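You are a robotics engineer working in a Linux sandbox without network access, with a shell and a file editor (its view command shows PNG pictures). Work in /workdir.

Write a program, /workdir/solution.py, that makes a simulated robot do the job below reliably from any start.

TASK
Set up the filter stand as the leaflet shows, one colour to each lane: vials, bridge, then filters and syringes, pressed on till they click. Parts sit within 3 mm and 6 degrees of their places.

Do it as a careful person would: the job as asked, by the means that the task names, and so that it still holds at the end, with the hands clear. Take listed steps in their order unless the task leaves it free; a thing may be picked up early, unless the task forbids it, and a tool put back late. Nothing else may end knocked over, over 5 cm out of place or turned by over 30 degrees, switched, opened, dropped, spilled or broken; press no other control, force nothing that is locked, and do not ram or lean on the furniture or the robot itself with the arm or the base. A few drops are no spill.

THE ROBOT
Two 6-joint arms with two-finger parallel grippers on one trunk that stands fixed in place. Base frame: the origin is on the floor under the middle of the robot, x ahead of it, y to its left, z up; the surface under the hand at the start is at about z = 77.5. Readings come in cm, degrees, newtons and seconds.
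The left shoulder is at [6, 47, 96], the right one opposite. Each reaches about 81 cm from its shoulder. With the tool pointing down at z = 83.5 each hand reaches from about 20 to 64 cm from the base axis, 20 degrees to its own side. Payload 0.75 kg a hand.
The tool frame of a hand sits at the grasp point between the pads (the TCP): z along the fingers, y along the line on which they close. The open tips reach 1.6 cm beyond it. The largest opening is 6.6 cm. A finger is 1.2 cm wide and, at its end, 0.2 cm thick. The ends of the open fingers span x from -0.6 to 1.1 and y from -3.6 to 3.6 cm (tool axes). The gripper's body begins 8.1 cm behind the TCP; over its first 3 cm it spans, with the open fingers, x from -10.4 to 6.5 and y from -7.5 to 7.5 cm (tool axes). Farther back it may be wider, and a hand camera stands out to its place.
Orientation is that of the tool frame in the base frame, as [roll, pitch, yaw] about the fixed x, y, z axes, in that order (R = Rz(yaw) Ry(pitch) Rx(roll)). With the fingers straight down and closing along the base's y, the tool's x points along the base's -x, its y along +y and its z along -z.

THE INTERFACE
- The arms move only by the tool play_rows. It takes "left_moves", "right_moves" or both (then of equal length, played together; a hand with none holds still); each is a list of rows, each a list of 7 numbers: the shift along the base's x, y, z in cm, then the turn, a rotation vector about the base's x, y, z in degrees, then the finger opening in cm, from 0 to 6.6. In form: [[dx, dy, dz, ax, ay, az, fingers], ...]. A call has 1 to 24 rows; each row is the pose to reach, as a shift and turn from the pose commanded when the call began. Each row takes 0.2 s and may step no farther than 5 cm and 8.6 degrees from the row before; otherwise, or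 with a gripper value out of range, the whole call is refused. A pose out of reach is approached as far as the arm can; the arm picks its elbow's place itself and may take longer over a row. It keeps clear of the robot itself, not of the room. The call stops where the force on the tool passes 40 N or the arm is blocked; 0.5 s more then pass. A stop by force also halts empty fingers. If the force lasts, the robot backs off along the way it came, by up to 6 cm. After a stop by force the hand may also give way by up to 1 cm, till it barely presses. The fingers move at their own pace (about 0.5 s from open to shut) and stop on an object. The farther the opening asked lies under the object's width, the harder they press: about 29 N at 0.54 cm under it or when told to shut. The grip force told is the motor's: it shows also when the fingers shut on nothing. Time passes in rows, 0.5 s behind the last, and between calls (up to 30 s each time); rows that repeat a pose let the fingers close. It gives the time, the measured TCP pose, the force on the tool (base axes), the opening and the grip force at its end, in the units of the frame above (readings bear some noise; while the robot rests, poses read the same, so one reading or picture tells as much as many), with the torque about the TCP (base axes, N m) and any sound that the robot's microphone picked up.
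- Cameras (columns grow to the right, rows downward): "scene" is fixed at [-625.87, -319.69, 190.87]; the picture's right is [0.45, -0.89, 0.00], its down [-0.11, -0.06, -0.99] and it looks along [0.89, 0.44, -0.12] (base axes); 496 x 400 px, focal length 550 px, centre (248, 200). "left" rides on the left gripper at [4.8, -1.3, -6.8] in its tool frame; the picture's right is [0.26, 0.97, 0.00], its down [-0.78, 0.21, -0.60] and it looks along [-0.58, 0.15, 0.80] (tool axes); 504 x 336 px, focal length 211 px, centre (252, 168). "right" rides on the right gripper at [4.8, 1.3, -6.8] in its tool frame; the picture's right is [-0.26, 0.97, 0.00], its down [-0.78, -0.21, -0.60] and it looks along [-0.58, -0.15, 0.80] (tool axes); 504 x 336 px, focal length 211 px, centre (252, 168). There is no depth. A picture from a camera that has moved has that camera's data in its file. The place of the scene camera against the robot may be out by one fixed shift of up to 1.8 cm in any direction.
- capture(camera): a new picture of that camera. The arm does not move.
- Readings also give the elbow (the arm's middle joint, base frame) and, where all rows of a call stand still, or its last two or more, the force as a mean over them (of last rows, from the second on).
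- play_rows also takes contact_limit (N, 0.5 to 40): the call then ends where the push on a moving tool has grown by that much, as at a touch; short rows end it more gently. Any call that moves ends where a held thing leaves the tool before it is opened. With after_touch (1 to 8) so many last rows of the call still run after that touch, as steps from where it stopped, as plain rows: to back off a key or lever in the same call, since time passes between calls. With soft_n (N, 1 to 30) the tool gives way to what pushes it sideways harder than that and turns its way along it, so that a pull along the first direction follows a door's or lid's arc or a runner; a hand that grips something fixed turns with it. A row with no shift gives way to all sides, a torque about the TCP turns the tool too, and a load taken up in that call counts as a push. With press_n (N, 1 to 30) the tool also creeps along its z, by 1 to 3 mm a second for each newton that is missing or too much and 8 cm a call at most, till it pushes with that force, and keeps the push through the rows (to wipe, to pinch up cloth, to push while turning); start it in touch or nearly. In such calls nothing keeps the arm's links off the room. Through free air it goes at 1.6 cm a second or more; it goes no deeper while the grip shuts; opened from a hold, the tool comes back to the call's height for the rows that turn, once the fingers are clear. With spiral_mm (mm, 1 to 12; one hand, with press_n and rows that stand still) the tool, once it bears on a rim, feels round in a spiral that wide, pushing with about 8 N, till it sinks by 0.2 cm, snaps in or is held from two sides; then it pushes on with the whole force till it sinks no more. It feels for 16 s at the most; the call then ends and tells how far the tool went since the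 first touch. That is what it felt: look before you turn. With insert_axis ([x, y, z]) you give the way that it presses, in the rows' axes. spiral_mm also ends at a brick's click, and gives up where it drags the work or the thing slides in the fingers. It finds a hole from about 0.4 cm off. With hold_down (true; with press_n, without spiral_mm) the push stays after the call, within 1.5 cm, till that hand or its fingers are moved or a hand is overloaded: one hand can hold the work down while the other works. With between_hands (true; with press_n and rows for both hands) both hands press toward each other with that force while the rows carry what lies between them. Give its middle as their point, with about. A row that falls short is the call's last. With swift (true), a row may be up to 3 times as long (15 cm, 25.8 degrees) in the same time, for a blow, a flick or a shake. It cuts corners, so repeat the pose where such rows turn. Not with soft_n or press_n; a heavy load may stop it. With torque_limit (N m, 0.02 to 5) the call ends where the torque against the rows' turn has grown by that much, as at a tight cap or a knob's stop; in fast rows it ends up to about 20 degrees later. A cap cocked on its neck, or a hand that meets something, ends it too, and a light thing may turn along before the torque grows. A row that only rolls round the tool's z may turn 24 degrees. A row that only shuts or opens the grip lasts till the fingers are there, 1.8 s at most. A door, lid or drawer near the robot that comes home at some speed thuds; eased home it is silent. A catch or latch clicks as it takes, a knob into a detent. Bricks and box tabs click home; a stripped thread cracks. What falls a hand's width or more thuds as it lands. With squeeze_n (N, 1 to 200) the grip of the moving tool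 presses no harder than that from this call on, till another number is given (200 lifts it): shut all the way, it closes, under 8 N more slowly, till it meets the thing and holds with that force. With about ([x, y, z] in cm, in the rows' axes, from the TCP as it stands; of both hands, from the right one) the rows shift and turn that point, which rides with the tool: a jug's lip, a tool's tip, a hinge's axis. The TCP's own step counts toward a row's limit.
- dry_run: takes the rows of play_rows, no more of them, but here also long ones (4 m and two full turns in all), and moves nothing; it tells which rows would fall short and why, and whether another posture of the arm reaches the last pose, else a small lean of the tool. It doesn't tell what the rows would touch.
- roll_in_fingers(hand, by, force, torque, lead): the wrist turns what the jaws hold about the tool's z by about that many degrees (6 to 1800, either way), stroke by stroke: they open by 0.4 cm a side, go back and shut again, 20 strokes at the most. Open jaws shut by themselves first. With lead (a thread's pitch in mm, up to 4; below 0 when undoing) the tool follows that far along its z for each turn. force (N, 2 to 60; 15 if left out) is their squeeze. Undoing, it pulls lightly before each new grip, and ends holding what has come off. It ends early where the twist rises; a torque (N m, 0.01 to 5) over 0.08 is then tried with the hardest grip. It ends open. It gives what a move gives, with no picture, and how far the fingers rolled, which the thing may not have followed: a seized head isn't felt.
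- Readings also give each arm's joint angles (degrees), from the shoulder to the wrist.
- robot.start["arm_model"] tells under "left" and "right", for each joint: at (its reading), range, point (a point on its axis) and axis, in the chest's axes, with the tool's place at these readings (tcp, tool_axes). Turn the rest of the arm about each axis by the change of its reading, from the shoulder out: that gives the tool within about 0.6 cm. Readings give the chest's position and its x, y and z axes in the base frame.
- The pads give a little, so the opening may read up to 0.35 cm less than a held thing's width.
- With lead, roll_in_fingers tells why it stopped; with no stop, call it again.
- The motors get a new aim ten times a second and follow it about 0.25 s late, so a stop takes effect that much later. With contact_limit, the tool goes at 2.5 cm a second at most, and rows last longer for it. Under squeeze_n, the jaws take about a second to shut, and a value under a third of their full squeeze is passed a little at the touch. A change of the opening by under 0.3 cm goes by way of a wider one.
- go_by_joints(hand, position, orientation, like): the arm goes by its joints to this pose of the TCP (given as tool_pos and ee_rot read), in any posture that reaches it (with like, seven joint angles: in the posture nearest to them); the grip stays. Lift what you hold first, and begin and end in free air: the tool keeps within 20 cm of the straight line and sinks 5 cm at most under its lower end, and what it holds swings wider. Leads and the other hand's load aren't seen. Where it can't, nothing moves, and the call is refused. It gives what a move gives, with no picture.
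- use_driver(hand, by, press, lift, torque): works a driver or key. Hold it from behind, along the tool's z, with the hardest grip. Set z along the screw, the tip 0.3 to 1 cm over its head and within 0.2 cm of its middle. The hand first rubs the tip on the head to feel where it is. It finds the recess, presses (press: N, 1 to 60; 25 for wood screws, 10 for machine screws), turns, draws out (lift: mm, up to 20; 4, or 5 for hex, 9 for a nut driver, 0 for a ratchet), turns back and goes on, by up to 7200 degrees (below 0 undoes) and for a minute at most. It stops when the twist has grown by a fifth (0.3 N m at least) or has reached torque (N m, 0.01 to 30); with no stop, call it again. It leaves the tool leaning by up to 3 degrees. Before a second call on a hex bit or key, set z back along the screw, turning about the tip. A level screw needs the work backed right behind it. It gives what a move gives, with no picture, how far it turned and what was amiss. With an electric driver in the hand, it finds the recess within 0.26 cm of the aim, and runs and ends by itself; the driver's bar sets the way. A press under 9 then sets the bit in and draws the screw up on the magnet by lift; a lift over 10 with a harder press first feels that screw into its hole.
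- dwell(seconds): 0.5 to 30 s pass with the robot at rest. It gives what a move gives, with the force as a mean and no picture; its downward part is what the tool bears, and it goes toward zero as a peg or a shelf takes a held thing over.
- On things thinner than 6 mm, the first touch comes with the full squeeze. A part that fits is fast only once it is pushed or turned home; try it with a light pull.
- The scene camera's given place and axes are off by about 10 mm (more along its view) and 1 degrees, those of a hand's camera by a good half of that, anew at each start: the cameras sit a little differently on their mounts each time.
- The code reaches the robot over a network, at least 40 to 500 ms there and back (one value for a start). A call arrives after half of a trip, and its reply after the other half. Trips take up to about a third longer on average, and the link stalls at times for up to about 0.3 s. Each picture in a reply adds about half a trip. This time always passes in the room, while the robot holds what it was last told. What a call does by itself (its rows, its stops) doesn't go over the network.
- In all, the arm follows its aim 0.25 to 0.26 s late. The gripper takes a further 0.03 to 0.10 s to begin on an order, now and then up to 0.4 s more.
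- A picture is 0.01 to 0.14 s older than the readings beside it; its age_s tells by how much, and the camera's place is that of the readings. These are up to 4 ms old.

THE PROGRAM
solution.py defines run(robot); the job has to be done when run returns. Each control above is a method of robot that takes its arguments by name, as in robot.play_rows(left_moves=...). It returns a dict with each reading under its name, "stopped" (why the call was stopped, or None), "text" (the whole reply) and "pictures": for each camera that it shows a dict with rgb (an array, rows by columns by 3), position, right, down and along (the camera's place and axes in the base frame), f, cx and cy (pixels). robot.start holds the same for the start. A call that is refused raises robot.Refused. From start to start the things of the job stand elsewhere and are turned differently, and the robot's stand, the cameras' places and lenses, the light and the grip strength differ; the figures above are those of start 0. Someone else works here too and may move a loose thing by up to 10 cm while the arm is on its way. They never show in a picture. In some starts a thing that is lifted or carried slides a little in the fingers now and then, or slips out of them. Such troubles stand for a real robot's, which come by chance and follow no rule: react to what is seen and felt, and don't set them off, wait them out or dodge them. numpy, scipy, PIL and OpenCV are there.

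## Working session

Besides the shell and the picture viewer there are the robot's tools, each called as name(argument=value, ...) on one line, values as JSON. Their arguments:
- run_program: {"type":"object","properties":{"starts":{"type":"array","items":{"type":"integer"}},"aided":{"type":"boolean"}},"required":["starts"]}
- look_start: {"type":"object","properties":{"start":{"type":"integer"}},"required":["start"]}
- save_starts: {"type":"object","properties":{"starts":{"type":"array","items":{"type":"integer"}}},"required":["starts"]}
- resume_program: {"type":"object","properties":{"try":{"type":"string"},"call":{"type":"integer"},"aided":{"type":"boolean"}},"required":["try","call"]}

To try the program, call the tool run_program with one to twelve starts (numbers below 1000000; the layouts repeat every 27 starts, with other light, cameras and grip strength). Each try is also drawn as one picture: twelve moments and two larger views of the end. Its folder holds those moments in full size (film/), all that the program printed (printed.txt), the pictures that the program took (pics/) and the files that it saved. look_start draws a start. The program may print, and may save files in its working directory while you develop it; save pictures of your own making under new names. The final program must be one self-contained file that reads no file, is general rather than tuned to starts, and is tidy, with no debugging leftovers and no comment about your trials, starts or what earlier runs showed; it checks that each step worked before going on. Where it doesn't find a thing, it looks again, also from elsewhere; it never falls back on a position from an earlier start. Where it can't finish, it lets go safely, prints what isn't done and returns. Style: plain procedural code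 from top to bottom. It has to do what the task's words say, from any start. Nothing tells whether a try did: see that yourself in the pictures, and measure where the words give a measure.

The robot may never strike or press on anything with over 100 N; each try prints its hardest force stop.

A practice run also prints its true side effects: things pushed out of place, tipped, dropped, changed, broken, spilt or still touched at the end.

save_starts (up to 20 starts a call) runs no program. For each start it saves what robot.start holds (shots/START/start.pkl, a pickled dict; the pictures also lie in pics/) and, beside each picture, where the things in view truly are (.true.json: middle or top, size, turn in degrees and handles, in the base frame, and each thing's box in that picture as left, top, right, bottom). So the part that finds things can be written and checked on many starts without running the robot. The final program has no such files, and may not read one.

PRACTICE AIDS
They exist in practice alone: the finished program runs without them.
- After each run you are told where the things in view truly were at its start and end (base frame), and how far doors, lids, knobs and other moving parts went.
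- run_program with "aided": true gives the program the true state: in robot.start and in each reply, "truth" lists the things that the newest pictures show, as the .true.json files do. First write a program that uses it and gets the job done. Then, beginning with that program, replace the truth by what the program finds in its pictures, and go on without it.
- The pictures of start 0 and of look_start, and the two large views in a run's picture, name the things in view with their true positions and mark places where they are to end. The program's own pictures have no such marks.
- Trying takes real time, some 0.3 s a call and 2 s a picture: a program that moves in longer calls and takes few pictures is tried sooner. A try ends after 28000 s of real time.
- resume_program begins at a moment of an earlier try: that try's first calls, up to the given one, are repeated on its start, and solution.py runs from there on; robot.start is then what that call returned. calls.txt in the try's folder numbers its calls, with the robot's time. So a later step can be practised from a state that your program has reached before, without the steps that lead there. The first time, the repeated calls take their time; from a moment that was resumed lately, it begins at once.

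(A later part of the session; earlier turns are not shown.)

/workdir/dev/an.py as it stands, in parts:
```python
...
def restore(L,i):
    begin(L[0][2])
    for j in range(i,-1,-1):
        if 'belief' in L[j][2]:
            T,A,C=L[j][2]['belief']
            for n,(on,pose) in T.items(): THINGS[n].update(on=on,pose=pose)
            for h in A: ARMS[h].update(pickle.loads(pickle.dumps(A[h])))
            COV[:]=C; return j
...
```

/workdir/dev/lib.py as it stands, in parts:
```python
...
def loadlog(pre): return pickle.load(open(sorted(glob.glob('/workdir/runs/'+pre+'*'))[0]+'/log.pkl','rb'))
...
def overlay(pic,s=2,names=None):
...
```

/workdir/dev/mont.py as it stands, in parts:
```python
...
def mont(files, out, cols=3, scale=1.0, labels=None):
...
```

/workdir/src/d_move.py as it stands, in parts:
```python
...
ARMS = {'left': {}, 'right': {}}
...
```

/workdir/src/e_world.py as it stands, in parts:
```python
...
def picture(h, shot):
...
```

run_program(starts=[55,56,58,60,73,79], aided=true)

```text
start 55: the program ran to its end; ended at 202 s after 124 calls; force stops 0; side effects: none; picture: runs/025_start55/film.png
truly, at the start (base frame, cm): filter stand middle [52.9, -1.4, 82.5], turned -89.0 degrees; port bridge middle [40.9, -3.4, 79.3], turned 91.0 degrees; collecting vial middle [65.3, -8.8, 80.3], turned 138.0 degrees; collecting vial middle [37.9, 39.5, 80.3], turned 170.0 degrees; collecting vial middle [63.8, 10.1, 80.3], turned -159.0 degrees; collecting vial middle [34.5, 2.4, 80.3], turned 142.0 degrees; disc filter middle [42.2, -28.1, 79.9], turned -109.0 degrees; sample syringe middle [53.7, -37.3, 84.4], turned -117.0 degrees; disc filter middle [38.9, -38.0, 79.9], turned -109.0 degrees; sample syringe middle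 [56.1, -32.6, 84.4], turned -117.0 degrees; disc filter middle [43.8, -23.2, 79.9], turned -109.0 degrees; sample syringe middle [60.8, -23.4, 84.4], turned -117.0 degrees; disc filter middle [40.5, -33.0, 79.9], turned -109.0 degrees; sample syringe middle [58.5, -28.0, 84.4], turned -117.0 degrees; filter block middle [41.4, -30.6, 78.5], turned -109.0 degrees; syringe block middle [57.3, -30.3, 79.9], turned -117.0 degrees
truly, at the end (base frame, cm): filter stand middle [52.9, -1.4, 82.5], turned -89.0 degrees; port bridge middle [40.9, -3.4, 79.3], turned 91.0 degrees; collecting vial middle [65.3, -8.8, 80.3], turned 138.0 degrees; collecting vial middle [52.9, 1.1, 81.0], turned 69.0 degrees; collecting vial middle [53.0, -3.9, 81.0], turned -164.0 degrees; collecting vial middle [53.2, -8.9, 81.0], turned -119.0 degrees; disc filter middle [42.2, -28.1, 79.9], turned -109.0 degrees; disc filter middle [38.9, -38.0, 79.9], turned -109.0 degrees; disc filter middle [43.8, -23.2, 79.9], turned -109.0 degrees; sample syringe middle [60.8, -23.4, 84.4], turned -117.0 degrees; disc filter middle [40.5, -33.0, 79.9], turned -109.0 degrees; syringe block middle [57.3, -30.3, 79.9], turned -117.0 degrees; vial tray middle [49.0, 27.0, 78.1], turned -90.0 degrees; filter block middle [41.4, -30.6, 78.5], turned -109.0 degrees; filter leaflet middle [81.2, 19.8, 90.8], turned -102.0 degrees
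not done: red vial
calls 125 cpu 18 heard []

start 56: the program ran to its end; ended at 196 s after 95 calls; force stops 0; side effects: none; picture: runs/025_start56/film.png
truly, at the start (base frame, cm): filter stand middle [57.7, 2.1, 82.5], turned -68.0 degrees; port bridge middle [34.5, 16.3, 79.3], turned 90.0 degrees; collecting vial middle [45.2, 12.2, 80.3], turned 6.0 degrees; collecting vial middle [46.9, 40.3, 80.3], turned -107.0 degrees; collecting vial middle [65.4, 31.7, 80.3], turned 91.0 degrees; collecting vial middle [64.9, 19.7, 80.3], turned 113.0 degrees; disc filter middle [41.0, -26.7, 79.9], turned -108.0 degrees; sample syringe middle [59.4, -36.5, 84.4], turned -73.0 degrees; disc filter middle [37.7, -36.5, 79.9], turned -108.0 degrees; sample syringe middle [57.9, -31.5, 84.4], turned -73.0 degrees; disc filter middle [42.6, -21.7, 79.9], turned -108.0 degrees; sample syringe middle [54.9, -21.5, 84.4], turned -73.0 degrees; disc filter middle [39.4, -31.6, 79.9], turned -108.0 degrees; sample syringe middle [56.4, -26.5, 84.4], turned -73.0 degrees; filter block middle [40.2, -29.1, 78.5], turned -108.0 degrees; syringe block middle [57.2, -29.0, 79.9], turned -73.0 degrees
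truly, at the end (base frame, cm): filter stand middle [57.7, 2.1, 82.5], turned -68.0 degrees; collecting vial middle [56.8, 4.5, 81.0], turned 149.0 degrees; collecting vial middle [46.2, -8.2, 80.3], turned 94.0 degrees; disc filter middle [41.0, -26.7, 79.9], turned -108.0 degrees; sample syringe middle [59.4, -36.5, 84.4], turned -73.0 degrees; disc filter middle [37.7, -36.5, 79.9], turned -108.0 degrees; sample syringe middle [57.9, -31.5, 84.4], turned -73.0 degrees; disc filter middle [42.6, -21.7, 79.9], turned -108.0 degrees; sample syringe middle [54.9, -21.5, 84.4], turned -73.0 degrees; disc filter middle [39.4, -31.6, 79.9], turned -108.0 degrees; sample syringe middle [56.4, -26.5, 84.4], turned -73.0 degrees; filter block middle [40.2, -29.1, 78.5], turned -108.0 degrees; syringe block middle [57.2, -29.0, 79.9], turned -73.0 degrees
not done: blue vial
calls 96 cpu 20 heard []

start 58: the program ran to its end; ended at 166 s after 92 calls; force stops 0; side effects: none; picture: runs/025_start58/film.png
truly, at the start (base frame, cm): filter stand middle [51.0, 7.9, 82.5], turned 101.0 degrees; collecting vial middle [69.6, 35.4, 80.3], turned -106.0 degrees; sample syringe middle [64.2, -36.2, 84.4], turned -72.0 degrees; disc filter middle [47.4, -33.8, 79.9], turned -79.0 degrees; monitor middle [59.4, -61.6, 95.5], turned -102.0 degrees
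truly, at the end (base frame, cm): filter stand middle [51.0, 7.9, 82.5], turned 101.0 degrees; port bridge middle [37.7, -0.4, 79.3], turned 92.0 degrees; collecting vial middle [62.5, 33.8, 80.3], turned 161.0 degrees; collecting vial middle [66.5, 20.9, 80.3], turned -91.0 degrees; collecting vial middle [69.6, 35.4, 80.3], turned -106.0 degrees; disc filter middle [45.5, -23.6, 79.9], turned -79.0 degrees; sample syringe middle [64.2, -36.2, 84.4], turned -72.0 degrees; disc filter middle [47.4, -33.8, 79.9], turned -79.0 degrees; sample syringe middle [62.6, -31.2, 84.4], turned -72.0 degrees; disc filter middle [44.5, -18.5, 79.9], turned -79.0 degrees; sample syringe middle [59.4, -21.4, 84.4], turned -72.0 degrees; disc filter middle [46.5, -28.7, 79.9], turned -79.0 degrees; sample syringe middle [61.0, -26.3, 84.4], turned -72.0 degrees; filter block middle [46.0, -26.1, 78.5], turned -79.0 degrees
not done: green vial
calls 93 cpu 11 heard []

start 60: the program ran to its end; ended at 121 s after 57 calls; force stops 0; side effects: none; picture: runs/025_start60/film.png
truly, at the start (base frame, cm): filter stand middle [58.2, 19.0, 82.5], turned -111.0 degrees; port bridge middle [43.0, 16.8, 79.3], turned -94.0 degrees; collecting vial middle [33.0, 16.4, 80.3], turned -30.0 degrees; collecting vial middle [30.5, 46.9, 80.3], turned 57.0 degrees; collecting vial middle [41.8, 45.9, 80.3], turned 58.0 degrees; disc filter middle [36.2, -7.2, 79.9], turned -71.0 degrees; sample syringe middle [60.0, -19.5, 84.4], turned -62.0 degrees; disc filter middle [39.6, -17.0, 79.9], turned -71.0 degrees; sample syringe middle [57.5, -14.9, 84.4], turned -62.0 degrees; disc filter middle [34.6, -2.3, 79.9], turned -71.0 degrees; sample syringe middle [52.6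, -5.7, 84.4], turned -62.0 degrees; disc filter middle [37.9, -12.1, 79.9], turned -71.0 degrees; sample syringe middle [55.1, -10.3, 84.4], turned -62.0 degrees; filter block middle [37.1, -9.7, 78.5], turned -71.0 degrees; syringe block middle [56.3, -12.6, 79.9], turned -62.0 degrees; monitor middle [54.4, -46.6, 95.5], turned -102.0 degrees
truly, at the end (base frame, cm): filter stand middle [58.2, 19.0, 82.5], turned -111.0 degrees; port bridge middle [43.0, 16.8, 79.3], turned -94.0 degrees; collecting vial middle [60.8, 53.2, 80.7], turned -40.0 degrees; collecting vial middle [33.0, 16.4, 80.3], turned -30.0 degrees; collecting vial middle [30.5, 46.9, 80.3], turned 57.0 degrees; collecting vial middle [41.8, 45.9, 80.3], turned 58.0 degrees; disc filter middle [36.2, -7.2, 79.9], turned -71.0 degrees; sample syringe middle [60.0, -19.5, 84.4], turned -62.0 degrees; disc filter middle [39.6, -17.0, 79.9], turned -71.0 degrees; sample syringe middle [57.5, -14.9, 84.4], turned -62.0 degrees; disc filter middle [34.6, -2.3, 79.9], turned -71.0 degrees; sample syringe middle [52.6, -5.7, 84.4], turned -62.0 degrees; disc filter middle [37.9, -12.1, 79.9], turned -71.0 degrees; sample syringe middle [55.1, -10.3, 84.4], turned -62.0 degrees; monitor middle [54.4, -46.6, 95.5], turned -102.0 degrees; filter block middle [37.1, -9.7, 78.5], turned -71.0 degrees
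not done: yellow vial
calls 58 cpu 10 heard []

start 73: the program ran to its end; ended at 165 s after 82 calls; force stops 0; side effects: none; picture: runs/025_start73/film.png
truly, at the start (base frame, cm): filter stand middle [52.4, -5.6, 82.5], turned 97.0 degrees; port bridge middle [40.2, -3.9, 79.3], turned 78.0 degrees; collecting vial middle [65.0, 1.7, 80.3], turned -98.0 degrees; collecting vial middle [35.3, 12.3, 80.3], turned -163.0 degrees; collecting vial middle [37.3, 18.2, 80.3], turned 40.0 degrees; collecting vial middle [61.0, 13.3, 80.3], turned -93.0 degrees; disc filter middle [42.1, -36.2, 79.9], turned -97.0 degrees; sample syringe middle [54.5, -43.7, 84.4], turned -121.0 degrees; disc filter middle [40.8, -46.5, 79.9], turned -97.0 degrees; sample syringe middle [57.2, -39.2, 84.4], turned -121.0 degrees; disc filter middle [42.8, -31.0, 79.9], turned -97.0 degrees; sample syringe middle [62.5, -30.3, 84.4], turned -121.0 degrees; disc filter middle [41.4, -41.4, 79.9], turned -97.0 degrees; sample syringe middle [59.8, -34.8, 84.4], turned -121.0 degrees; filter block middle [41.8, -38.8, 78.5], turned -97.0 degrees; vial tray middle [49.0, 22.0, 78.1], turned -90.0 degrees
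truly, at the end (base frame, cm): filter stand middle [52.4, -5.6, 82.5], turned 97.0 degrees; port bridge middle [40.2, -3.9, 79.3], turned 78.0 degrees; collecting vial middle [65.0, 1.7, 80.3], turned -98.0 degrees; collecting vial middle [52.7, -8.1, 81.0], turned 147.0 degrees; collecting vial middle [37.3, 18.2, 80.3], turned 40.0 degrees; collecting vial middle [61.0, 13.3, 80.3], turned -93.0 degrees; disc filter middle [42.1, -36.2, 79.9], turned -97.0 degrees; sample syringe middle [54.5, -43.7, 84.4], turned -121.0 degrees; disc filter middle [40.8, -46.5, 79.9], turned -97.0 degrees; disc filter middle [41.4, -41.4, 79.9], turned -97.0 degrees; filter block middle [41.8, -38.8, 78.5], turned -97.0 degrees; vial tray middle [49.0, 22.0, 78.1], turned -90.0 degrees
not done: green vial
calls 83 cpu 27 heard []

start 79: the simulator could not run this start; take another
```

```bash
cd /workdir; for s in 55 56 58 60 73; do echo "== $s"; grep -v "travel .* -> True" runs/025_start$s/trace.txt | grep -v "plan_route.*np.float" | tail -22 | cut -c1-100; done
```

```text
== 55
 94   let_go right blue vial -> None
 96   look right blue vial -> b bv gv rv s yv 
 97  fit_part -> True
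 97 deliver -> True
 97 deliver green vial
 98  take left green vial
 99   look left green vial -> bv gf gv rv s sb yv 
101   look left green vial -> bv gv s yv 
107  take -> True
107  fit_part left green vial
108   look left stand -> bf bv fb gf gs gv rf rv s yf 
110   look left green vial -> bf fb gf gs gv rf rv s yf yv 
111   set_down left green vial 1.25
111    lower left green vial 0.35 -> True
121   set_down -> True
121   let_go left green vial -> None
123   look left green vial -> b bf bv fb gf gs gv rf rv s yf yv 
124  fit_part -> True
124 deliver -> True
124 deliver red vial
124  plan_route red vial -> [50.0]
124 deliver -> False
== 56
 81   search -> True
 81  take -> False
 81  take right blue vial
 82   look right blue vial -> bf bs fb gf gs rf rs s sb yf ys 
 83   search blue vial
 84    look right blue vial -> bv fb gf rf rs sb yf 
 85   search -> True
 85  take -> False
 85  take right blue vial
 86   look right blue vial -> bf bs fb gf gs rf rs s sb yf ys 
 87   search blue vial
 88    look right blue vial -> bv fb gf rf rs sb yf 
 89   search -> True
 89  take -> False
 89  take right blue vial
 90   look right blue vial -> bf bs fb gf gs rf rs s sb yf ys 
 91   search blue vial
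 92    look right blue vial -> bf fb gf rf rs sb yf 
 94    look right blue vial -> bf bs bv fb gf rf rs sb yf ys 
 95   search -> True
 95  take -> False
 95 deliver -> False
== 58
 71    look left green vial -> b fb gf gs gv rf s 
 72   search -> True
 72  take -> False
 72  take left green vial
 73   look left green vial -> bv 
 74   search green vial
 75    look left green vial -> rv yv 
 77    look left green vial -> rv s 
 79    look left green vial -> s yv 
 81    look left green vial -> b fb gf gs gv rf s 
 82   search -> True
 82  take -> False
 82  take left green vial
 83   look left green vial -> bv 
 84   search green vial
 85    look left green vial -> rv yv 
 87    look left green vial -> rv s 
 89    look left green vial -> s yv 
 91    look left green vial -> b fb gf gs gv rf s 
 92   search -> True
 92  take -> False
 92 deliver -> False
== 60
 44    look left yellow vial -> b bv gv yv 
 45   search -> True
 45  take -> False
 45  take left yellow vial
 46   look left yellow vial -> b bv gv s 
 47   search yellow vial
 48    look left yellow vial -> b bv gv yv 
 49   search -> True
 49  take -> False
 49  take left yellow vial
 50   look left yellow vial -> b bv gv s 
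 51   search yellow vial
 52    look left yellow vial -> b bv gv yv 
 53   search -> True
 53  take -> False
 53  take left yellow vial
 54   look left yellow vial -> b bv gv s 
 55   search yellow vial
 56    look left yellow vial -> b bv gv rv yv 
 57   search -> True
 57  take -> False
 57 deliver -> False
== 73
 69    look left green vial -> gv 
 70   search -> True
 70  take -> False
 70  take left green vial
 71   look left green vial -> 
 72   search green vial
 73    look left green vial -> gv 
 74   search -> True
 74  take -> False
 74  take left green vial
 75   look left green vial -> 
 76   search green vial
 77    look left green vial -> gv 
 78   search -> True
 78  take -> False
 78  take left green vial
 79   look left green vial -> 
 80   search green vial
 81    look left green vial -> gv 
 82   search -> True
 82  take -> False
 82 deliver -> False
```

```bash
cd /workdir && cat > dev/a3.py <<'E'
exec(open('/workdir/dev/an.py').read())
ims=[];lab=[]
for spec in sys.argv[3:]:
  run,calls=spec.split(':'); L=loadlog(run)
  for i in map(int,calls.split(',')):
    while L[i][0]!='capture': i+=1
    restore(L,i); h=L[i][1]['camera']; pic=picture(h,L[i][2]['pictures'][h]); ARMS[h]['q']=pic['q']
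    ims.append(overlay(pic,2 if float(sys.argv[2])>1 else 1)); lab.append(run.split('start')[-1]+':'+str(i))
mont(ims,'/workdir/view/a.png',int(sys.argv[1]),float(sys.argv[2])/(2 if float(sys.argv[2])>1 else 1),lab)
E
python3 dev/a3.py 3 1 025_start56:83 025_start58:74 025_start60:47 025_start73:72 025_start55:124,32
```

```text
(no output)
```

View /workdir/view/a.png

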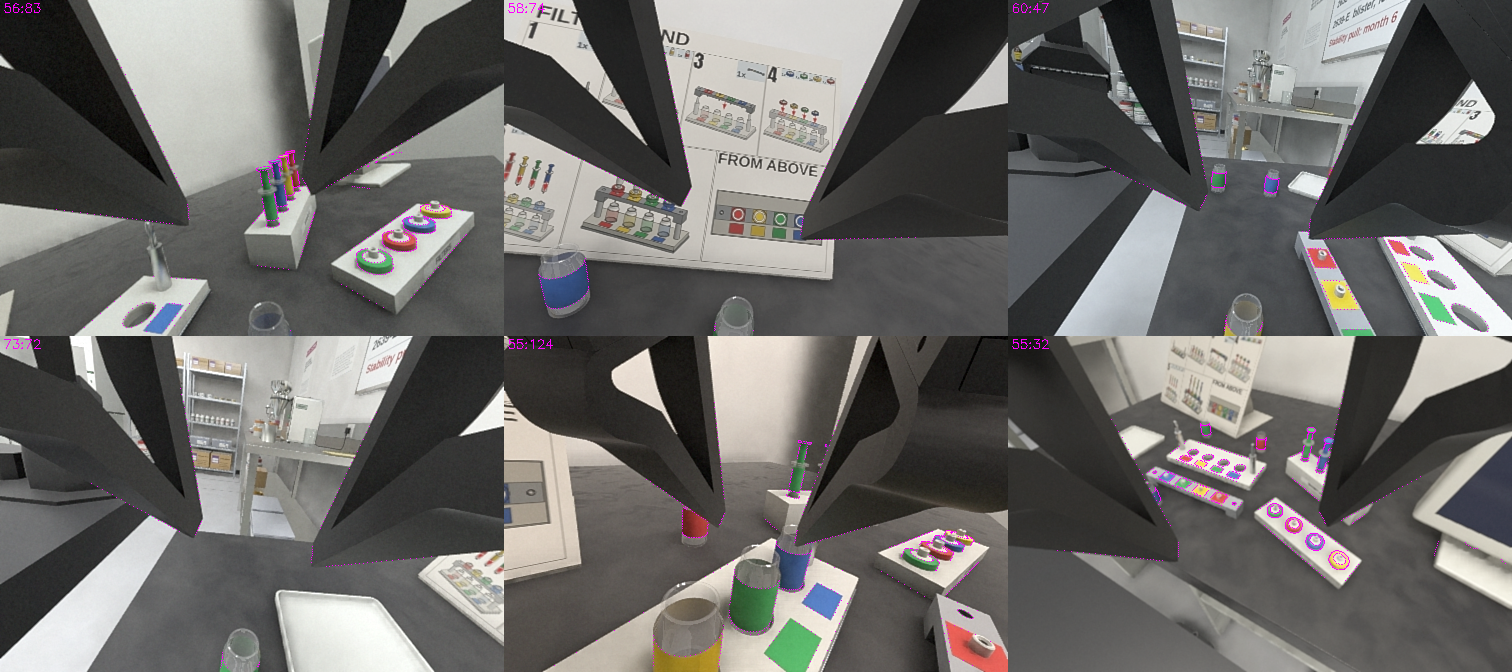

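```bash
cd /workdir && wc -l src/* && cat src/a_kin.py src/b_shape.py
```

```text
  115 src/a_kin.py
  184 src/b_shape.py
  108 src/c_fit.py
  142 src/d_move.py
  378 src/e_world.py
  283 src/f_plan.py
  278 src/g_job.py
 1488 total
import heapq
import itertools
import re

import numpy as np
import cv2
from scipy.spatial import ConvexHull, cKDTree
from scipy.spatial.transform import Rotation as Rot

SIDE = {'left': 1.0, 'right': -1.0}
UPPER, CRANK, FORE, HAND = 30.0, 5.955, 30.0, 19.975
LONG = float(np.hypot(UPPER, CRANK))
LIMITS = np.array([[-170, 170], [-100, 68], [8, 172], [-168, 168], [-100, 121], [-168, 168]])
TABLE = 77.5
UP = np.array([0.0, 0.0, 1.0])
EYE = np.eye(3)


def rz(a):
    c, s = np.cos(np.radians(a)), np.sin(np.radians(a))
    return np.array([[c, -s, 0], [s, c, 0], [0, 0, 1.0]])


def ry(a):
    c, s = np.cos(np.radians(a)), np.sin(np.radians(a))
    return np.array([[c, 0, s], [0, 1.0, 0], [-s, 0, c]])


def turn(v):
    return cv2.Rodrigues(np.radians(np.asarray(v, float)))[0]


def unturn(R):
    return Rot.from_matrix(R).as_rotvec(degrees=True)


def wrap(a):
    return (a + 180) % 360 - 180


def norm(v):
    return float(np.linalg.norm(v))


def bearing(v):
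    return float(np.degrees(np.arctan2(v[1], v[0])))


def shoulder(h):
    return np.array([6.0, 47 * SIDE[h], 96.0])


def tool_rot(az, tilt):
    """Fingers leaning by tilt from straight down toward the bearing az, closing level."""
    return rz(az) @ ry(-tilt) @ np.diag([-1.0, 1.0, -1.0])


def chain(h, q):
    """TCP, tool axes, and the points and axes of the six joints."""
    s = -SIDE[h]
    R0 = rz(s * q[0])
    R1 = R0 @ ry(q[1])
    R2 = R1 @ ry(q[2])
    R3 = R2 @ rz(s * q[3])
    R = R3 @ ry(q[4]) @ rz(s * q[5])
    base = shoulder(h)
    elbow = base + R1 @ [CRANK, 0, UPPER]
    wrist = elbow + FORE * R2[:, 2]
    points = np.array([base, base, elbow, wrist, wrist, wrist])
    axes = np.array([s * UP, R0[:, 1], R0[:, 1], s * R2[:, 2], R3[:, 1], s * R[:, 2]])
    return wrist + HAND * R[:, 2], R, points, axes


def jacobian(h, q):
    """Shift (cm) and turn (degrees) of the tool for a degree of each joint."""
    p, R, points, axes = chain(h, q)
    return np.vstack([np.radians(np.cross(axes, p - points)).T, axes.T])


def joints(h, p, R):
    s = -SIDE[h]
    w = p - R[:, 2] * HAND - shoulder(h)
    az = bearing(w)
    bend = np.arccos(np.clip((w @ w - LONG ** 2 - FORE ** 2) / (2 * LONG * FORE), -1, 1))
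    crank = np.degrees(np.arctan2(CRANK, UPPER))
    q1 = np.degrees(np.arctan2(np.hypot(w[0], w[1]), w[2])
                    - np.arctan2(FORE * np.sin(bend), LONG + FORE * np.cos(bend))) - crank
    q2 = np.degrees(bend) + crank
    M = (rz(az) @ ry(q1 + q2)).T @ R
    a, c = bearing(M[:, 2]), bearing([-M[2, 0], M[2, 1]])
    b = np.degrees(np.arccos(np.clip(M[2, 2], -1, 1)))
    return np.array([s * az, q1, q2, s * a, b, s * c])


def loads(h, q):
    """How much of the arm's weight bears on each joint."""
    p, R, points, axes = chain(h, q)
    arm = p - 12 * R[:, 2] - points
    return (axes[:, 1] * arm[:, 0] - axes[:, 0] * arm[:, 1]) / [1, 50, 30, 8, 8, 8]


def true_pose(h, q, cal):
    """Where the jaws really are at the joint readings q: offsets, sag, base shift, jaw offset."""
    p, R = chain(h, q + cal[:6] + cal[6:12] * loads(h, q))[:2]
    return p + cal[12:15] + R @ cal[15:18], R @ turn(cal[18:21])


def aim(h, p, R, cal):
    """The joint readings at which the jaws really are at p, R."""
    a, A = p, R
    for _ in range(4):
        q = joints(h, a, A)
        b, B = true_pose(h, q, cal)
        a, A = a + p - b, R @ B.T @ A
    return joints(h, a, A)


# ---------------------------------------------------------------- shapes of the things

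COLOURS = ['red', 'yellow', 'green', 'blue']
BRIGHT, DARK = 4, 5
CHANNELS = np.array([[1, -.5, -.5], [.5, .5, -1], [-.5, 1, -.5], [-.6, -.4, 1],
                     [1 / 3, 1 / 3, 1 / 3], [-1 / 3, -1 / 3, -1 / 3]], np.float32)
D = dict(pitch=5.0, slot=5.2, pin=11.3, plate=1.9, sa=12.83, sb=4.82, well=1.49, pw=1.6, py0=-4.3, py1=-2.1,
         deck=2.82, ba=12.61, bb=1.61, bw=1.6, bh=1.4, eye=.43, port=3.6,
         vr=1.42, v0=1.33, v1=4.52, fr=1.645, f0=1.0, f1=1.9, ff=.09, fz=1.9, fw=1.05, f2=2.8,
         sr=.875, s0=4.874, s1=8.455, rod=.54, s2=9.3, s3=11.877, thumb=.928, s4=12.11,
         pr=.764, p0=3.694, br=.852, b0=.986, tr=.213, t0=.07, ka=10.62, kb=3.22, fb=2.0, yb=4.8)
LANES = (np.arange(4) - 1.5) * D['pitch']
SLOTS = (np.arange(4) - 1.5) * D['slot']


def hull(points):
    """A convex solid: its planes, middle, radius and points."""
    points = np.array(points, float)
    middle = (points.min(0) + points.max(0)) / 2
    planes = np.unique(ConvexHull(points).equations.round(6), axis=0)
    return planes, middle, np.linalg.norm(points - middle, axis=1).max(), points


def span(a, b):
    return np.linspace(a, b, 2 + int(norm(np.subtract(b, a))))


def hexahedron(corners):
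    corners = np.array(corners, float)
    wires = [span(corners[i], corners[i + k]) for k in (1, 2, 4) for i in range(8) if not i & k]
    return (*hull(corners)[:3], np.concatenate(wires))


def box(a, b, z0, z1, x=0.0, y=0.0):
    return hexahedron([[x + i * a, y + j * b, z] for i in (-1, 1) for j in (-1, 1) for z in (z0, z1)])


def rod(r, z0, z1, x=0.0):
    return hull([[x + r * np.cos(a), r * np.sin(a), z] for a in np.arange(16) * np.pi / 8 for z in span(z0, z1)])


def cloud(solids):
    points = np.concatenate([solid[3] for solid in solids])
    return points[np.unique(np.round(points / .7), axis=0, return_index=True)[1]]


SOLIDS = {
    'stand': [box(12.85, 4.85, 0, 1.88)] + [rod(r, 1.9, z, x) for x in (-11.3, 11.3) for r, z in ((.75, 7.2), (.4, 10.1))],
    'bridge': [box(12.6, 1.6, 2.0, 2.82)] + [box(1.3, 1.6, 0, 2.0, x) for x in (-11.3, 11.3)] + [rod(.5, 2.8, 3.6, x) for x in LANES],
    'vial': [rod(1.4, 1.4, 4.5), rod(1.4, 0, 5.7)],
    'filter': [rod(1.57, 1.15, 1.9), rod(.5, 1.8, 2.8), rod(.2, 0, 1.0)],
    'syringe': [rod(.84, 4.9, 8.4), rod(.44, 8.2, 12.0), rod(.8, 12.0, 12.1), rod(.7, 1.2, 3.7), rod(1.3, 8.8, 9.05),
                rod(.84, 1.1, 4.9), rod(.2, 0, 1.0)],
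    'filter block': [box(10.6, 3.2, 0, 2.0)],
    'syringe block': [box(10.6, 3.2, 0, 4.8)],
    'monitor': [box(18.3, 2.8, 4.5, 36.3, 0, 2.3), box(10, 9.5, 0, 2.5, 0, 4.5)],
}
CLOUDS = {kind: cloud(solids) for kind, solids in SOLIDS.items()}


def side(a, b, n, inward, channel):
    """Edge samples: points, tangents, the way into the feature, and the colour channel it shows in."""
    a, b = np.array(a, float), np.array(b, float)
    t = .12 + .76 * (np.arange(n) + .5) / n
    return a + t[:, None] * (b - a), np.tile((b - a) / norm(b - a), (n, 1)), np.tile(np.array(inward, float), (n, 1)), np.full(n, channel)


def frame(x0, x1, y0, y1, z, channel, n=6, m=6):
    return [side([x0, y0, z], [x1, y0, z], n, [0, 1, 0], channel), side([x0, y1, z], [x1, y1, z], n, [0, -1, 0], channel),
            side([x0, y0, z], [x0, y1, z], m, [1, 0, 0], channel), side([x1, y0, z], [x1, y1, z], m, [-1, 0, 0], channel)]


def ring(x, z, r, n, channel, way=1):
    a = np.arange(n) * 2 * np.pi / n
    u = np.c_[np.cos(a), np.sin(a), 0 * a]
    return [x, 0, z] + r * u, np.cross(UP, u), -way * u, np.full(n, channel)


def drum(r, z0, z1, channel, eye, n=40, m=8, ends=(0, 1), capped=True):
    """The outline of an upright cylinder, or of a mere sleeve, as seen from eye."""
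    out = []
    for end in ends:
        z = (z0, z1)[end]
        P, T, I, K = ring(0, z, r, n, channel)
        wall = ((P - eye) * I).sum(1) > 0
        cap = capped and (eye[2] > z if end else eye[2] < z)
        I = I if cap else np.tile(UP * (-1 if end else 1), (n, 1))
        out.append([v[wall != cap] for v in (P, T, I, K)])
    d = np.hypot(eye[0], eye[1])
    for s in (-1, 1) if d > 1.05 * r else ():
        a = np.arctan2(eye[1], eye[0]) + s * np.arccos(r / d)
        u = np.array([np.cos(a), np.sin(a), 0])
        out.append(side(r * u + z0 * UP, r * u + z1 * UP, m, -u, channel))
    return out


def rounded(parts, fillet, eye):
    """An outline grown by the radius of its rounded edges."""
    P, T, I, K = (np.concatenate(v) for v in zip(*parts))
    n = np.cross(T, P - eye)
    n *= -np.sign((n * I).sum(1))[:, None] / np.linalg.norm(n, axis=1, keepdims=True)
    return [(P + fillet * n, T, -n, K)]


def slab(a, b, z, eye):
    """The outline of a white block on the dark table."""
    out = []
    for u, v in (([a, 0, 0], [0, b, 0]), ([-a, 0, 0], [0, b, 0]), ([0, b, 0], [a, 0, 0]), ([0, -b, 0], [a, 0, 0])):
        u, v = np.array(u), np.array(v)
        near = (eye - u) @ u > 0
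        lift = 0 if near else z
        out.append(side(u - v + lift * UP, u + v + lift * UP, int(2.5 * norm(v)), UP if near else -u / norm(u), BRIGHT))
    return out


def outline(kind, colour, eye):
    if kind == 'stand':
        parts = frame(-D['sa'], D['sa'], -D['sb'], D['sb'], D['plate'], BRIGHT, 24, 10)
        for k, x in enumerate(LANES):
            parts += frame(x - D['pw'], x + D['pw'], D['py0'], D['py1'], D['plate'] + .04, k)
            parts.append(ring(x, D['plate'], D['well'], 20, DARK))
    elif kind == 'bridge':
        parts = frame(-D['ba'], D['ba'], -D['bb'], D['bb'], D['deck'], BRIGHT, 24, 4)
        parts += [ring(x, D['deck'], D['eye'], 12, DARK) for x in (-D['pin'], D['pin'])]
        for k, x in enumerate(LANES):
            parts += frame(x - D['bw'], x + D['bw'], -D['bh'], D['bh'], D['deck'] + .02, k)
    elif kind == 'vial':
        parts = drum(D['vr'], D['v0'], D['v1'], colour, eye, 48, 12, capped=False)
    elif kind == 'filter':
        parts = rounded(drum(D['fr'] - D['ff'], D['f0'] + D['ff'], D['f1'] - D['ff'], colour, eye, 56, 3), D['ff'], eye)
        if eye[2] > D['f1'] + .15 * np.hypot(eye[0], eye[1]):
            parts.append(ring(0, D['fz'], D['fw'], 24, colour, -1))
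    elif kind == 'syringe':
        parts = drum(D['sr'], D['s0'], D['s1'], colour, eye, 24, 14, (0, 1) if eye[2] < D['s1'] else (0,), False)
        parts += drum(D['rod'], D['s2'], D['s3'], colour, eye, 0, 10, ())
        parts += drum(D['thumb'], D['s3'], D['s4'], colour, eye, 28, 1)
        parts += drum(D['pr'], D['p0'], 4.5, DARK, eye, 20, 0, (0,), False)
        parts += drum(D['br'], D['b0'], 4.5, BRIGHT, eye, 24, 12, (0,), False)
        parts += drum(D['tr'], D['t0'], .7, BRIGHT, eye, 10, 3, (0,), False)
    else:
        z, r = (D['fb'], .6) if kind == 'filter block' else (D['yb'], .98)
        parts = slab(D['ka'], D['kb'], z, eye) + [ring(x, z, r, 16, DARK) for x in SLOTS]
    return [np.concatenate(v) for v in zip(*parts)]


def finger_corners(opening, s, back):
    """Inner and outer corners of one finger, so far behind its end, in the jaw frame."""
    y = opening / 2
    return np.array([[x, s * (y + w), 1.51 - back] for x in (-.249 - .357 * back, .74 + .202 * back)
                     for w in (.007 + .099 * back, .192 + .436 * back)])


def fingers(opening, length):
    return [hexahedron(np.r_[finger_corners(opening, s, 0), finger_corners(opening, s, length)]) for s in (-1, 1)]


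def finger_outline(opening):
    parts = []
    for s in (-1, 1):
        tip, mid, far = (finger_corners(opening, s, back) for back in (0, 4.2, 5.5))
        if opening > 2.5:
            parts += [side(tip[0], far[0], 24, [.3, s, 0], DARK), side(tip[0], tip[2], 8, [0, s, -1], DARK)]
        parts.append(side(tip[3], mid[3], 24, [-1, 0, -.2], DARK))
    return [np.concatenate(v) for v in zip(*parts)]


def hidden(eye, points, solids, slack):
    """Which points lie behind one of the solids, these grown by slack."""
    out = np.zeros(len(points), bool)
    rays = points - eye
    length = (rays ** 2).sum(1)
    for planes, middle, radius, _ in solids:
        t = np.clip(rays @ (middle - eye) / length, 0, 1)
        near = np.flatnonzero(((eye + t[:, None] * rays - middle) ** 2).sum(1) < (radius + max(slack, 0)) ** 2)
        if len(near):
            gap = planes[:, :3] @ eye + planes[:, 3] - slack
            rate = rays[near] @ planes[:, :3].T
            t = -gap / np.where(abs(rate) < 1e-9, 1e-9, rate)
            enter = np.where(rate <= -1e-9, t, 0).max(1)
            leave = np.where(rate > -1e-9, t, 1).min(1)
            out[near] |= np.maximum(enter, 0) < np.minimum(leave, 1 - .25 / np.sqrt(length[near]))
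    return out
```

```bash
cd /workdir && cat src/g_job.py
```

```text
# ---------------------------------------------------------------- looking

ROUND = [(23, 44, 104, 0, 12), (27, 28, 108, 8, 20), (24, 16, 104, 0, 0), (33, 3, 106, -48, 10), (37, 12, 105, -12, 14),
         (35, 15, 103, 30, 14), HOME]
SECOND_ROUND = [(30, 62, 106, 10, 10), (40, 45, 108, 0, 10), (44, 25, 110, 0, 12), (42, 2, 110, -20, 20), (20, 12, 104, -70, -8)]
WOBBLE = {'hand': [.02, .02, .02, .3, .3, .3], 'slid': [.5, .1, .5, 3, 10, 3], 'bridge': [.04, .04, .02, .8, .05, .15]}


def capture(h):
    pic = picture(h, ROBOT['it'].capture(camera=h)['pictures'][h])
    ARMS[h].update(q=pic['q'], picture=pic)
    return pic


def loosen(name, sigma):
    """Allows for a thing having shifted. For one in a hand, sigma is along and about the jaw's axes."""
    thing = THINGS[name]
    A = carry(thing['pose']) if thing['on'] in ARMS else np.eye(6)
    noise = A @ np.diag(np.square(sigma)) @ A.T
    if thing['colour'] is not None:
        noise[5] = noise[:, 5] = 0
    COV[thing['states'], thing['states']] += noise


def look(h, wanted=None):
    """Takes a picture and updates all that shows in it. Gives the names of the things that were seen."""
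    pic = capture(h)
    age(pic)
    for hand in ARMS:
        if carried(hand):
            loosen(carried(hand), WOBBLE['hand'])
    names = [name for name in known() if name != 'monitor' and norm(where(name)[0] - camera(pic)[0]) < 55]
    seen = {name: track(pic, name) for name in names}
    for name in names:
        thing = THINGS[name]
        if not seen[name] and thing['on'] in ARMS and (seen[name] is False or name == wanted):
            loosen(name, WOBBLE['slid'])
            seen[name] = track(pic, name)
        elif not seen[name] and thing['on'] is None and thing['kind'] in REST and (seen[name] is False or name == wanted):
            seen[name] = refind(pic, name, 13)
    return {name for name in names if seen[name]}


def park(h):
    return norm(jaw(h)[0] - view_pose(h, HOME)[0]) < 4 or travel(h, view_pose(h, HOME))


def survey():
    """Both hands look over the table from above; the pictures give the things' places and the arms' errors."""
    pics = []
    for h, arm in ARMS.items():
        follow(h, eased(h, [arm['q'], aim(h, *view_pose(h, HOME), arm['cal'])]))
        synchronise(h)
    for h, arm in ARMS.items():
        for view in ROUND:
            follow(h, eased(h, [arm['q'], aim(h, *view_pose(h, view), arm['cal'])]))
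            pics.append(capture(h))
        find_fingers(h, pics[-len(ROUND):])
    begin_belief()
    study(pics)
    for kind in ('filter', 'syringe'):
        place_block(kind)
    place_monitor(pics)
    map_table(pics)
    for pic in pics:
        age(pic)
        for name in known(['filter block', 'syringe block']):
            track(pic, name)


def search(name):
    """Looks for a thing from many places, first with the hand that is nearer to where it last was."""
    last = where(name)[0] if name in known() else shoulder('left')
    for views in (ROUND, SECOND_ROUND):
        for h in sorted(ARMS, key=lambda h: norm(last - shoulder(h))):
            pics = []
            park(OTHER[h])
            for view in views:
                if travel(h, view_pose(h, view)):
                    if name in look(h, name):
                        return True
                    pics.append(ARMS[h]['picture'])
            if discover(name, pics):
                return True
    return False


# ---------------------------------------------------------------- taking and fitting one part

SEATED = {'vial': [.06, .06, .05, 1.5, 1.5, .01], 'bridge': [.08, .08, .05, 2, .2, .4],
          'filter': [.03, .03, .05, 1, 1, .01], 'syringe': [.05, .05, .05, 1.5, 1.5, .01]}
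FEEL = [(0, 0), (0, 0), (.15, 0), (-.15, 0), (0, .15), (0, -.15), (0, 0)]


def holding(h, name):
    return abs(ARMS[h]['opening'] - GRIPS[THINGS[name]['kind']]['width']) < .55


def draw_back(h, kind):
    start = jaw(h)
    near, far = backed(start, 1, GRIPS[kind]['up'] / 4), backed(start, 4, GRIPS[kind]['up'])
    return follow(h, straight(h, start, near, .5) + straight(h, near, far, 1.5))


def take(h, name, twist, hold):
    """Grips a thing with this hold, after two looks at it. Gives False if it wasn't there or isn't held."""
    kind = THINGS[name]['kind']
    grip, planned = GRIPS[kind], applied(where(name), twist, hold)
    ARMS[h]['grip'] = grip['wide']
    grasp, seen = planned, False
    for back, up in ((7, 7), (4, grip['up'])):
        if not travel(h, backed(grasp, back, up)):
            seen = False
            continue
        seen = name in look(h, name)
        grasp = applied(where(name), twist, hold)
        if norm(pose_gap(planned, grasp) / [2, 2, 2, 10, 10, 10]) > 1:
            return False
        if not seen:
            search(name)
            return False
    if not seen:
        return False
    near, above = backed(grasp, 1, .3 + grip['up'] / 6), backed(grasp, 0, .25)
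    if follow(h, straight(h, jaw(h), near, 1) + straight(h, near, above, .4)):
        centre(h, np.zeros(3), grasp[0], .12)
        for _ in range(2):
            if jaw(h)[0][2] - grasp[0][2] > .1:
                sink(h, min(.6, jaw(h)[0][2] - grasp[0][2]))
        pose = compose(invert(jaw(h)), where(name))
        set_grip(h, 0)
        if holding(h, name):
            pose[0][1] -= (pose[0] + pose[1] @ twist @ (hold[0] + hold[1] @ [.25, 0, grip['depth']]))[1]
            put(name, h, pose, np.full(6, .01))
            loosen(name, [.15, .03, .15, 1.5, 3, 1.5])
            glide(h, backed(jaw(h), 0, grip['lift']), .8)
            return True
        set_grip(h, grip['wide'])
    draw_back(h, kind)
    return False


def viewpoint(h, name, parent, hover):
    """A pose near the hover pose from which the camera sees what the part is to sit on."""
    arm, kind = ARMS[h], THINGS[name]['kind']
    now, worn, scene = arm['q'], outfit(arm['opening'], name), surroundings(h)
    level = np.cross(hover[1][:, 1], UP)
    best = -np.inf, hover
    for back, aside, up, nod in itertools.product((0, 3, 5.5, 8), (0, -3, 3), (4, 8) if kind == 'vial' else (1.5, 4), (0, 12, 24)):
        pose = hover[0] - back * level + aside * hover[1][:, 1] + up * UP, hover[1] @ ry(nod)
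        cost = 2 * norm(pose[0] - hover[0]) + nod + strain(h, pose)
        if 60 - cost > max(best[0], -WORST) and min(gaps(h, pose, worn, scene)) > .8:
            arm['q'] = aim(h, *pose, arm['cal'])
            pic = dict(arm['picture'], q=arm['q'], fingers=fingers(arm['opening'], 7.5))
            count = len(viewer(pic, parent)(relation(pic, parent)[0])[0]) if parent else 60
            best = max(best, (min(count, 60) - cost, pose), key=lambda v: v[0])
    arm['q'] = now
    return best[1]


def lower(h, name, mouth, depth):
    """Lowers a part into a mouth in small steps, till it snaps in or is so deep in it. Gives False if it sticks."""
    lag = 0
    for _ in range(16):
        if where(name)[0][2] > mouth[2] + .1 and lag < .4:
            centre(h, THINGS[name]['pose'][0], mouth, .07)
        z = where(name)[0][2]
        step = np.clip(z - mouth[2] - .2, .25, .6)
        if not sink(h, step):
            return False
        lag = max(0, lag + step - z + where(name)[0][2])
        if 'snap' in SOUNDS or where(name)[0][2] < mouth[2] - depth:
            return True
        if lag > (1.0 if depth > 1 else .6):
            break
    return False


def set_down(h, name, spot, dip, pose):
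    """Lowers a part that doesn't snap into its seat, and on till it stands."""
    if dip and not lower(h, name, spot + dip * UP, .35):
        return False
    glide(h, backed(pose, 0, .15), .3)
    for _ in range(3):
        if where(name)[0][2] - spot[2] > .12:
            sink(h, .2)
    return where(name)[0][2] - spot[2] < .35


def let_go(h, name, place):
    kind, pose = THINGS[name]['kind'], where(name)
    set_grip(h, GRIPS[kind]['loose'])
    if place[0] == seat(name)[0]:
        put(name, *place[:2], SEATED[kind])
    else:
        put(name, None, upright(pose, name), looseness(name) * [.06, .06, 1, 1, 1, .1])
    if kind in ('filter', 'syringe'):
        loosen('bridge', WOBBLE['bridge'])
    draw_back(h, kind)


def fit_part(h, name, place):
    """Carries the part in the hand to a seat and fits it there. Gives False if it is still held, or lost."""
    kind, (parent, _, dip) = THINGS[name]['kind'], place
    snaps = kind in ('filter', 'syringe') and parent == seat(name)[0]
    hover = dip + .8
    for offset in FEEL:
        twist = best_twist(h, kind, seat_pose(place), invert(THINGS[name]['pose']), GRIPS[kind]['loose'], surroundings(h))[1]
        if twist is None or not holding(h, name):
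            return False

        def jaws(rise):
            return backed(applied(seat_pose(place), twist, invert(THINGS[name]['pose'])), 0, rise)
        planned = jaws(hover)
        if not travel(h, viewpoint(h, name, parent, planned)) or not holding(h, name):
            continue
        seen = look(h, parent and root(parent))
        if parent and not seen & {parent, THINGS[parent]['on'], root(parent)}:
            search(root(parent))
            continue
        if norm(pose_gap(planned, jaws(hover)) / [1.5, 1.5, 1.5, 10, 10, 10]) > 1:
            continue
        above = jaws(hover + 1)
        follow(h, straight(h, jaw(h), above, 1.5) + straight(h, above, jaws(hover), .4))
        seen |= look(h, name)
        if name not in seen or not holding(h, name):
            continue
        if norm(pose_gap(jaw(h), jaws(hover)) / [.6, .6, .6, 1.5, 1.5, 1.5]) > 1:
            glide(h, jaws(hover), .4)
            look(h, name)
        shift = rz(bearing(jaw(h)[1][:, 1])) @ np.r_[offset, 0]
        spot = seat_pose(place)[0] + shift
        SOUNDS.clear()
        if snaps:
            seated = lower(h, name, spot + dip * UP, dip + .6) and 'snap' in SOUNDS
        else:
            seated = set_down(h, name, spot, dip, (jaws(0)[0] + shift, jaws(0)[1]))
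        if seated and holding(h, name):
            let_go(h, name, place)
            return name in look(h, name)
        glide(h, jaws(hover + .5), .5)
    return False


def deliver(name):
    for _ in range(6):
        if name not in known() and not search(name):
            return False
        cost, h, twist, hold, place = plan_route(name)
        if h is None:
            return False
        park(OTHER[h])
        if take(h, name, twist, hold):
            fit_part(h, name, place)
            if carried(h):
                return False
            if THINGS[name]['on']:
                return True
    return False


def run(robot):
    ROBOT['it'] = robot
    begin(robot.start)
    survey()
    for name in ['stand', 'bridge'] + PARTS:
        if name not in known() and not search(name):
            print('not found:', name)
            return
    for kind in ('vial', 'bridge', 'filter', 'syringe'):
        for name in best_order(known([kind])):
            if not deliver(name):
                print('not done:', name)
                return
    for h in ARMS:
        park(h)
```

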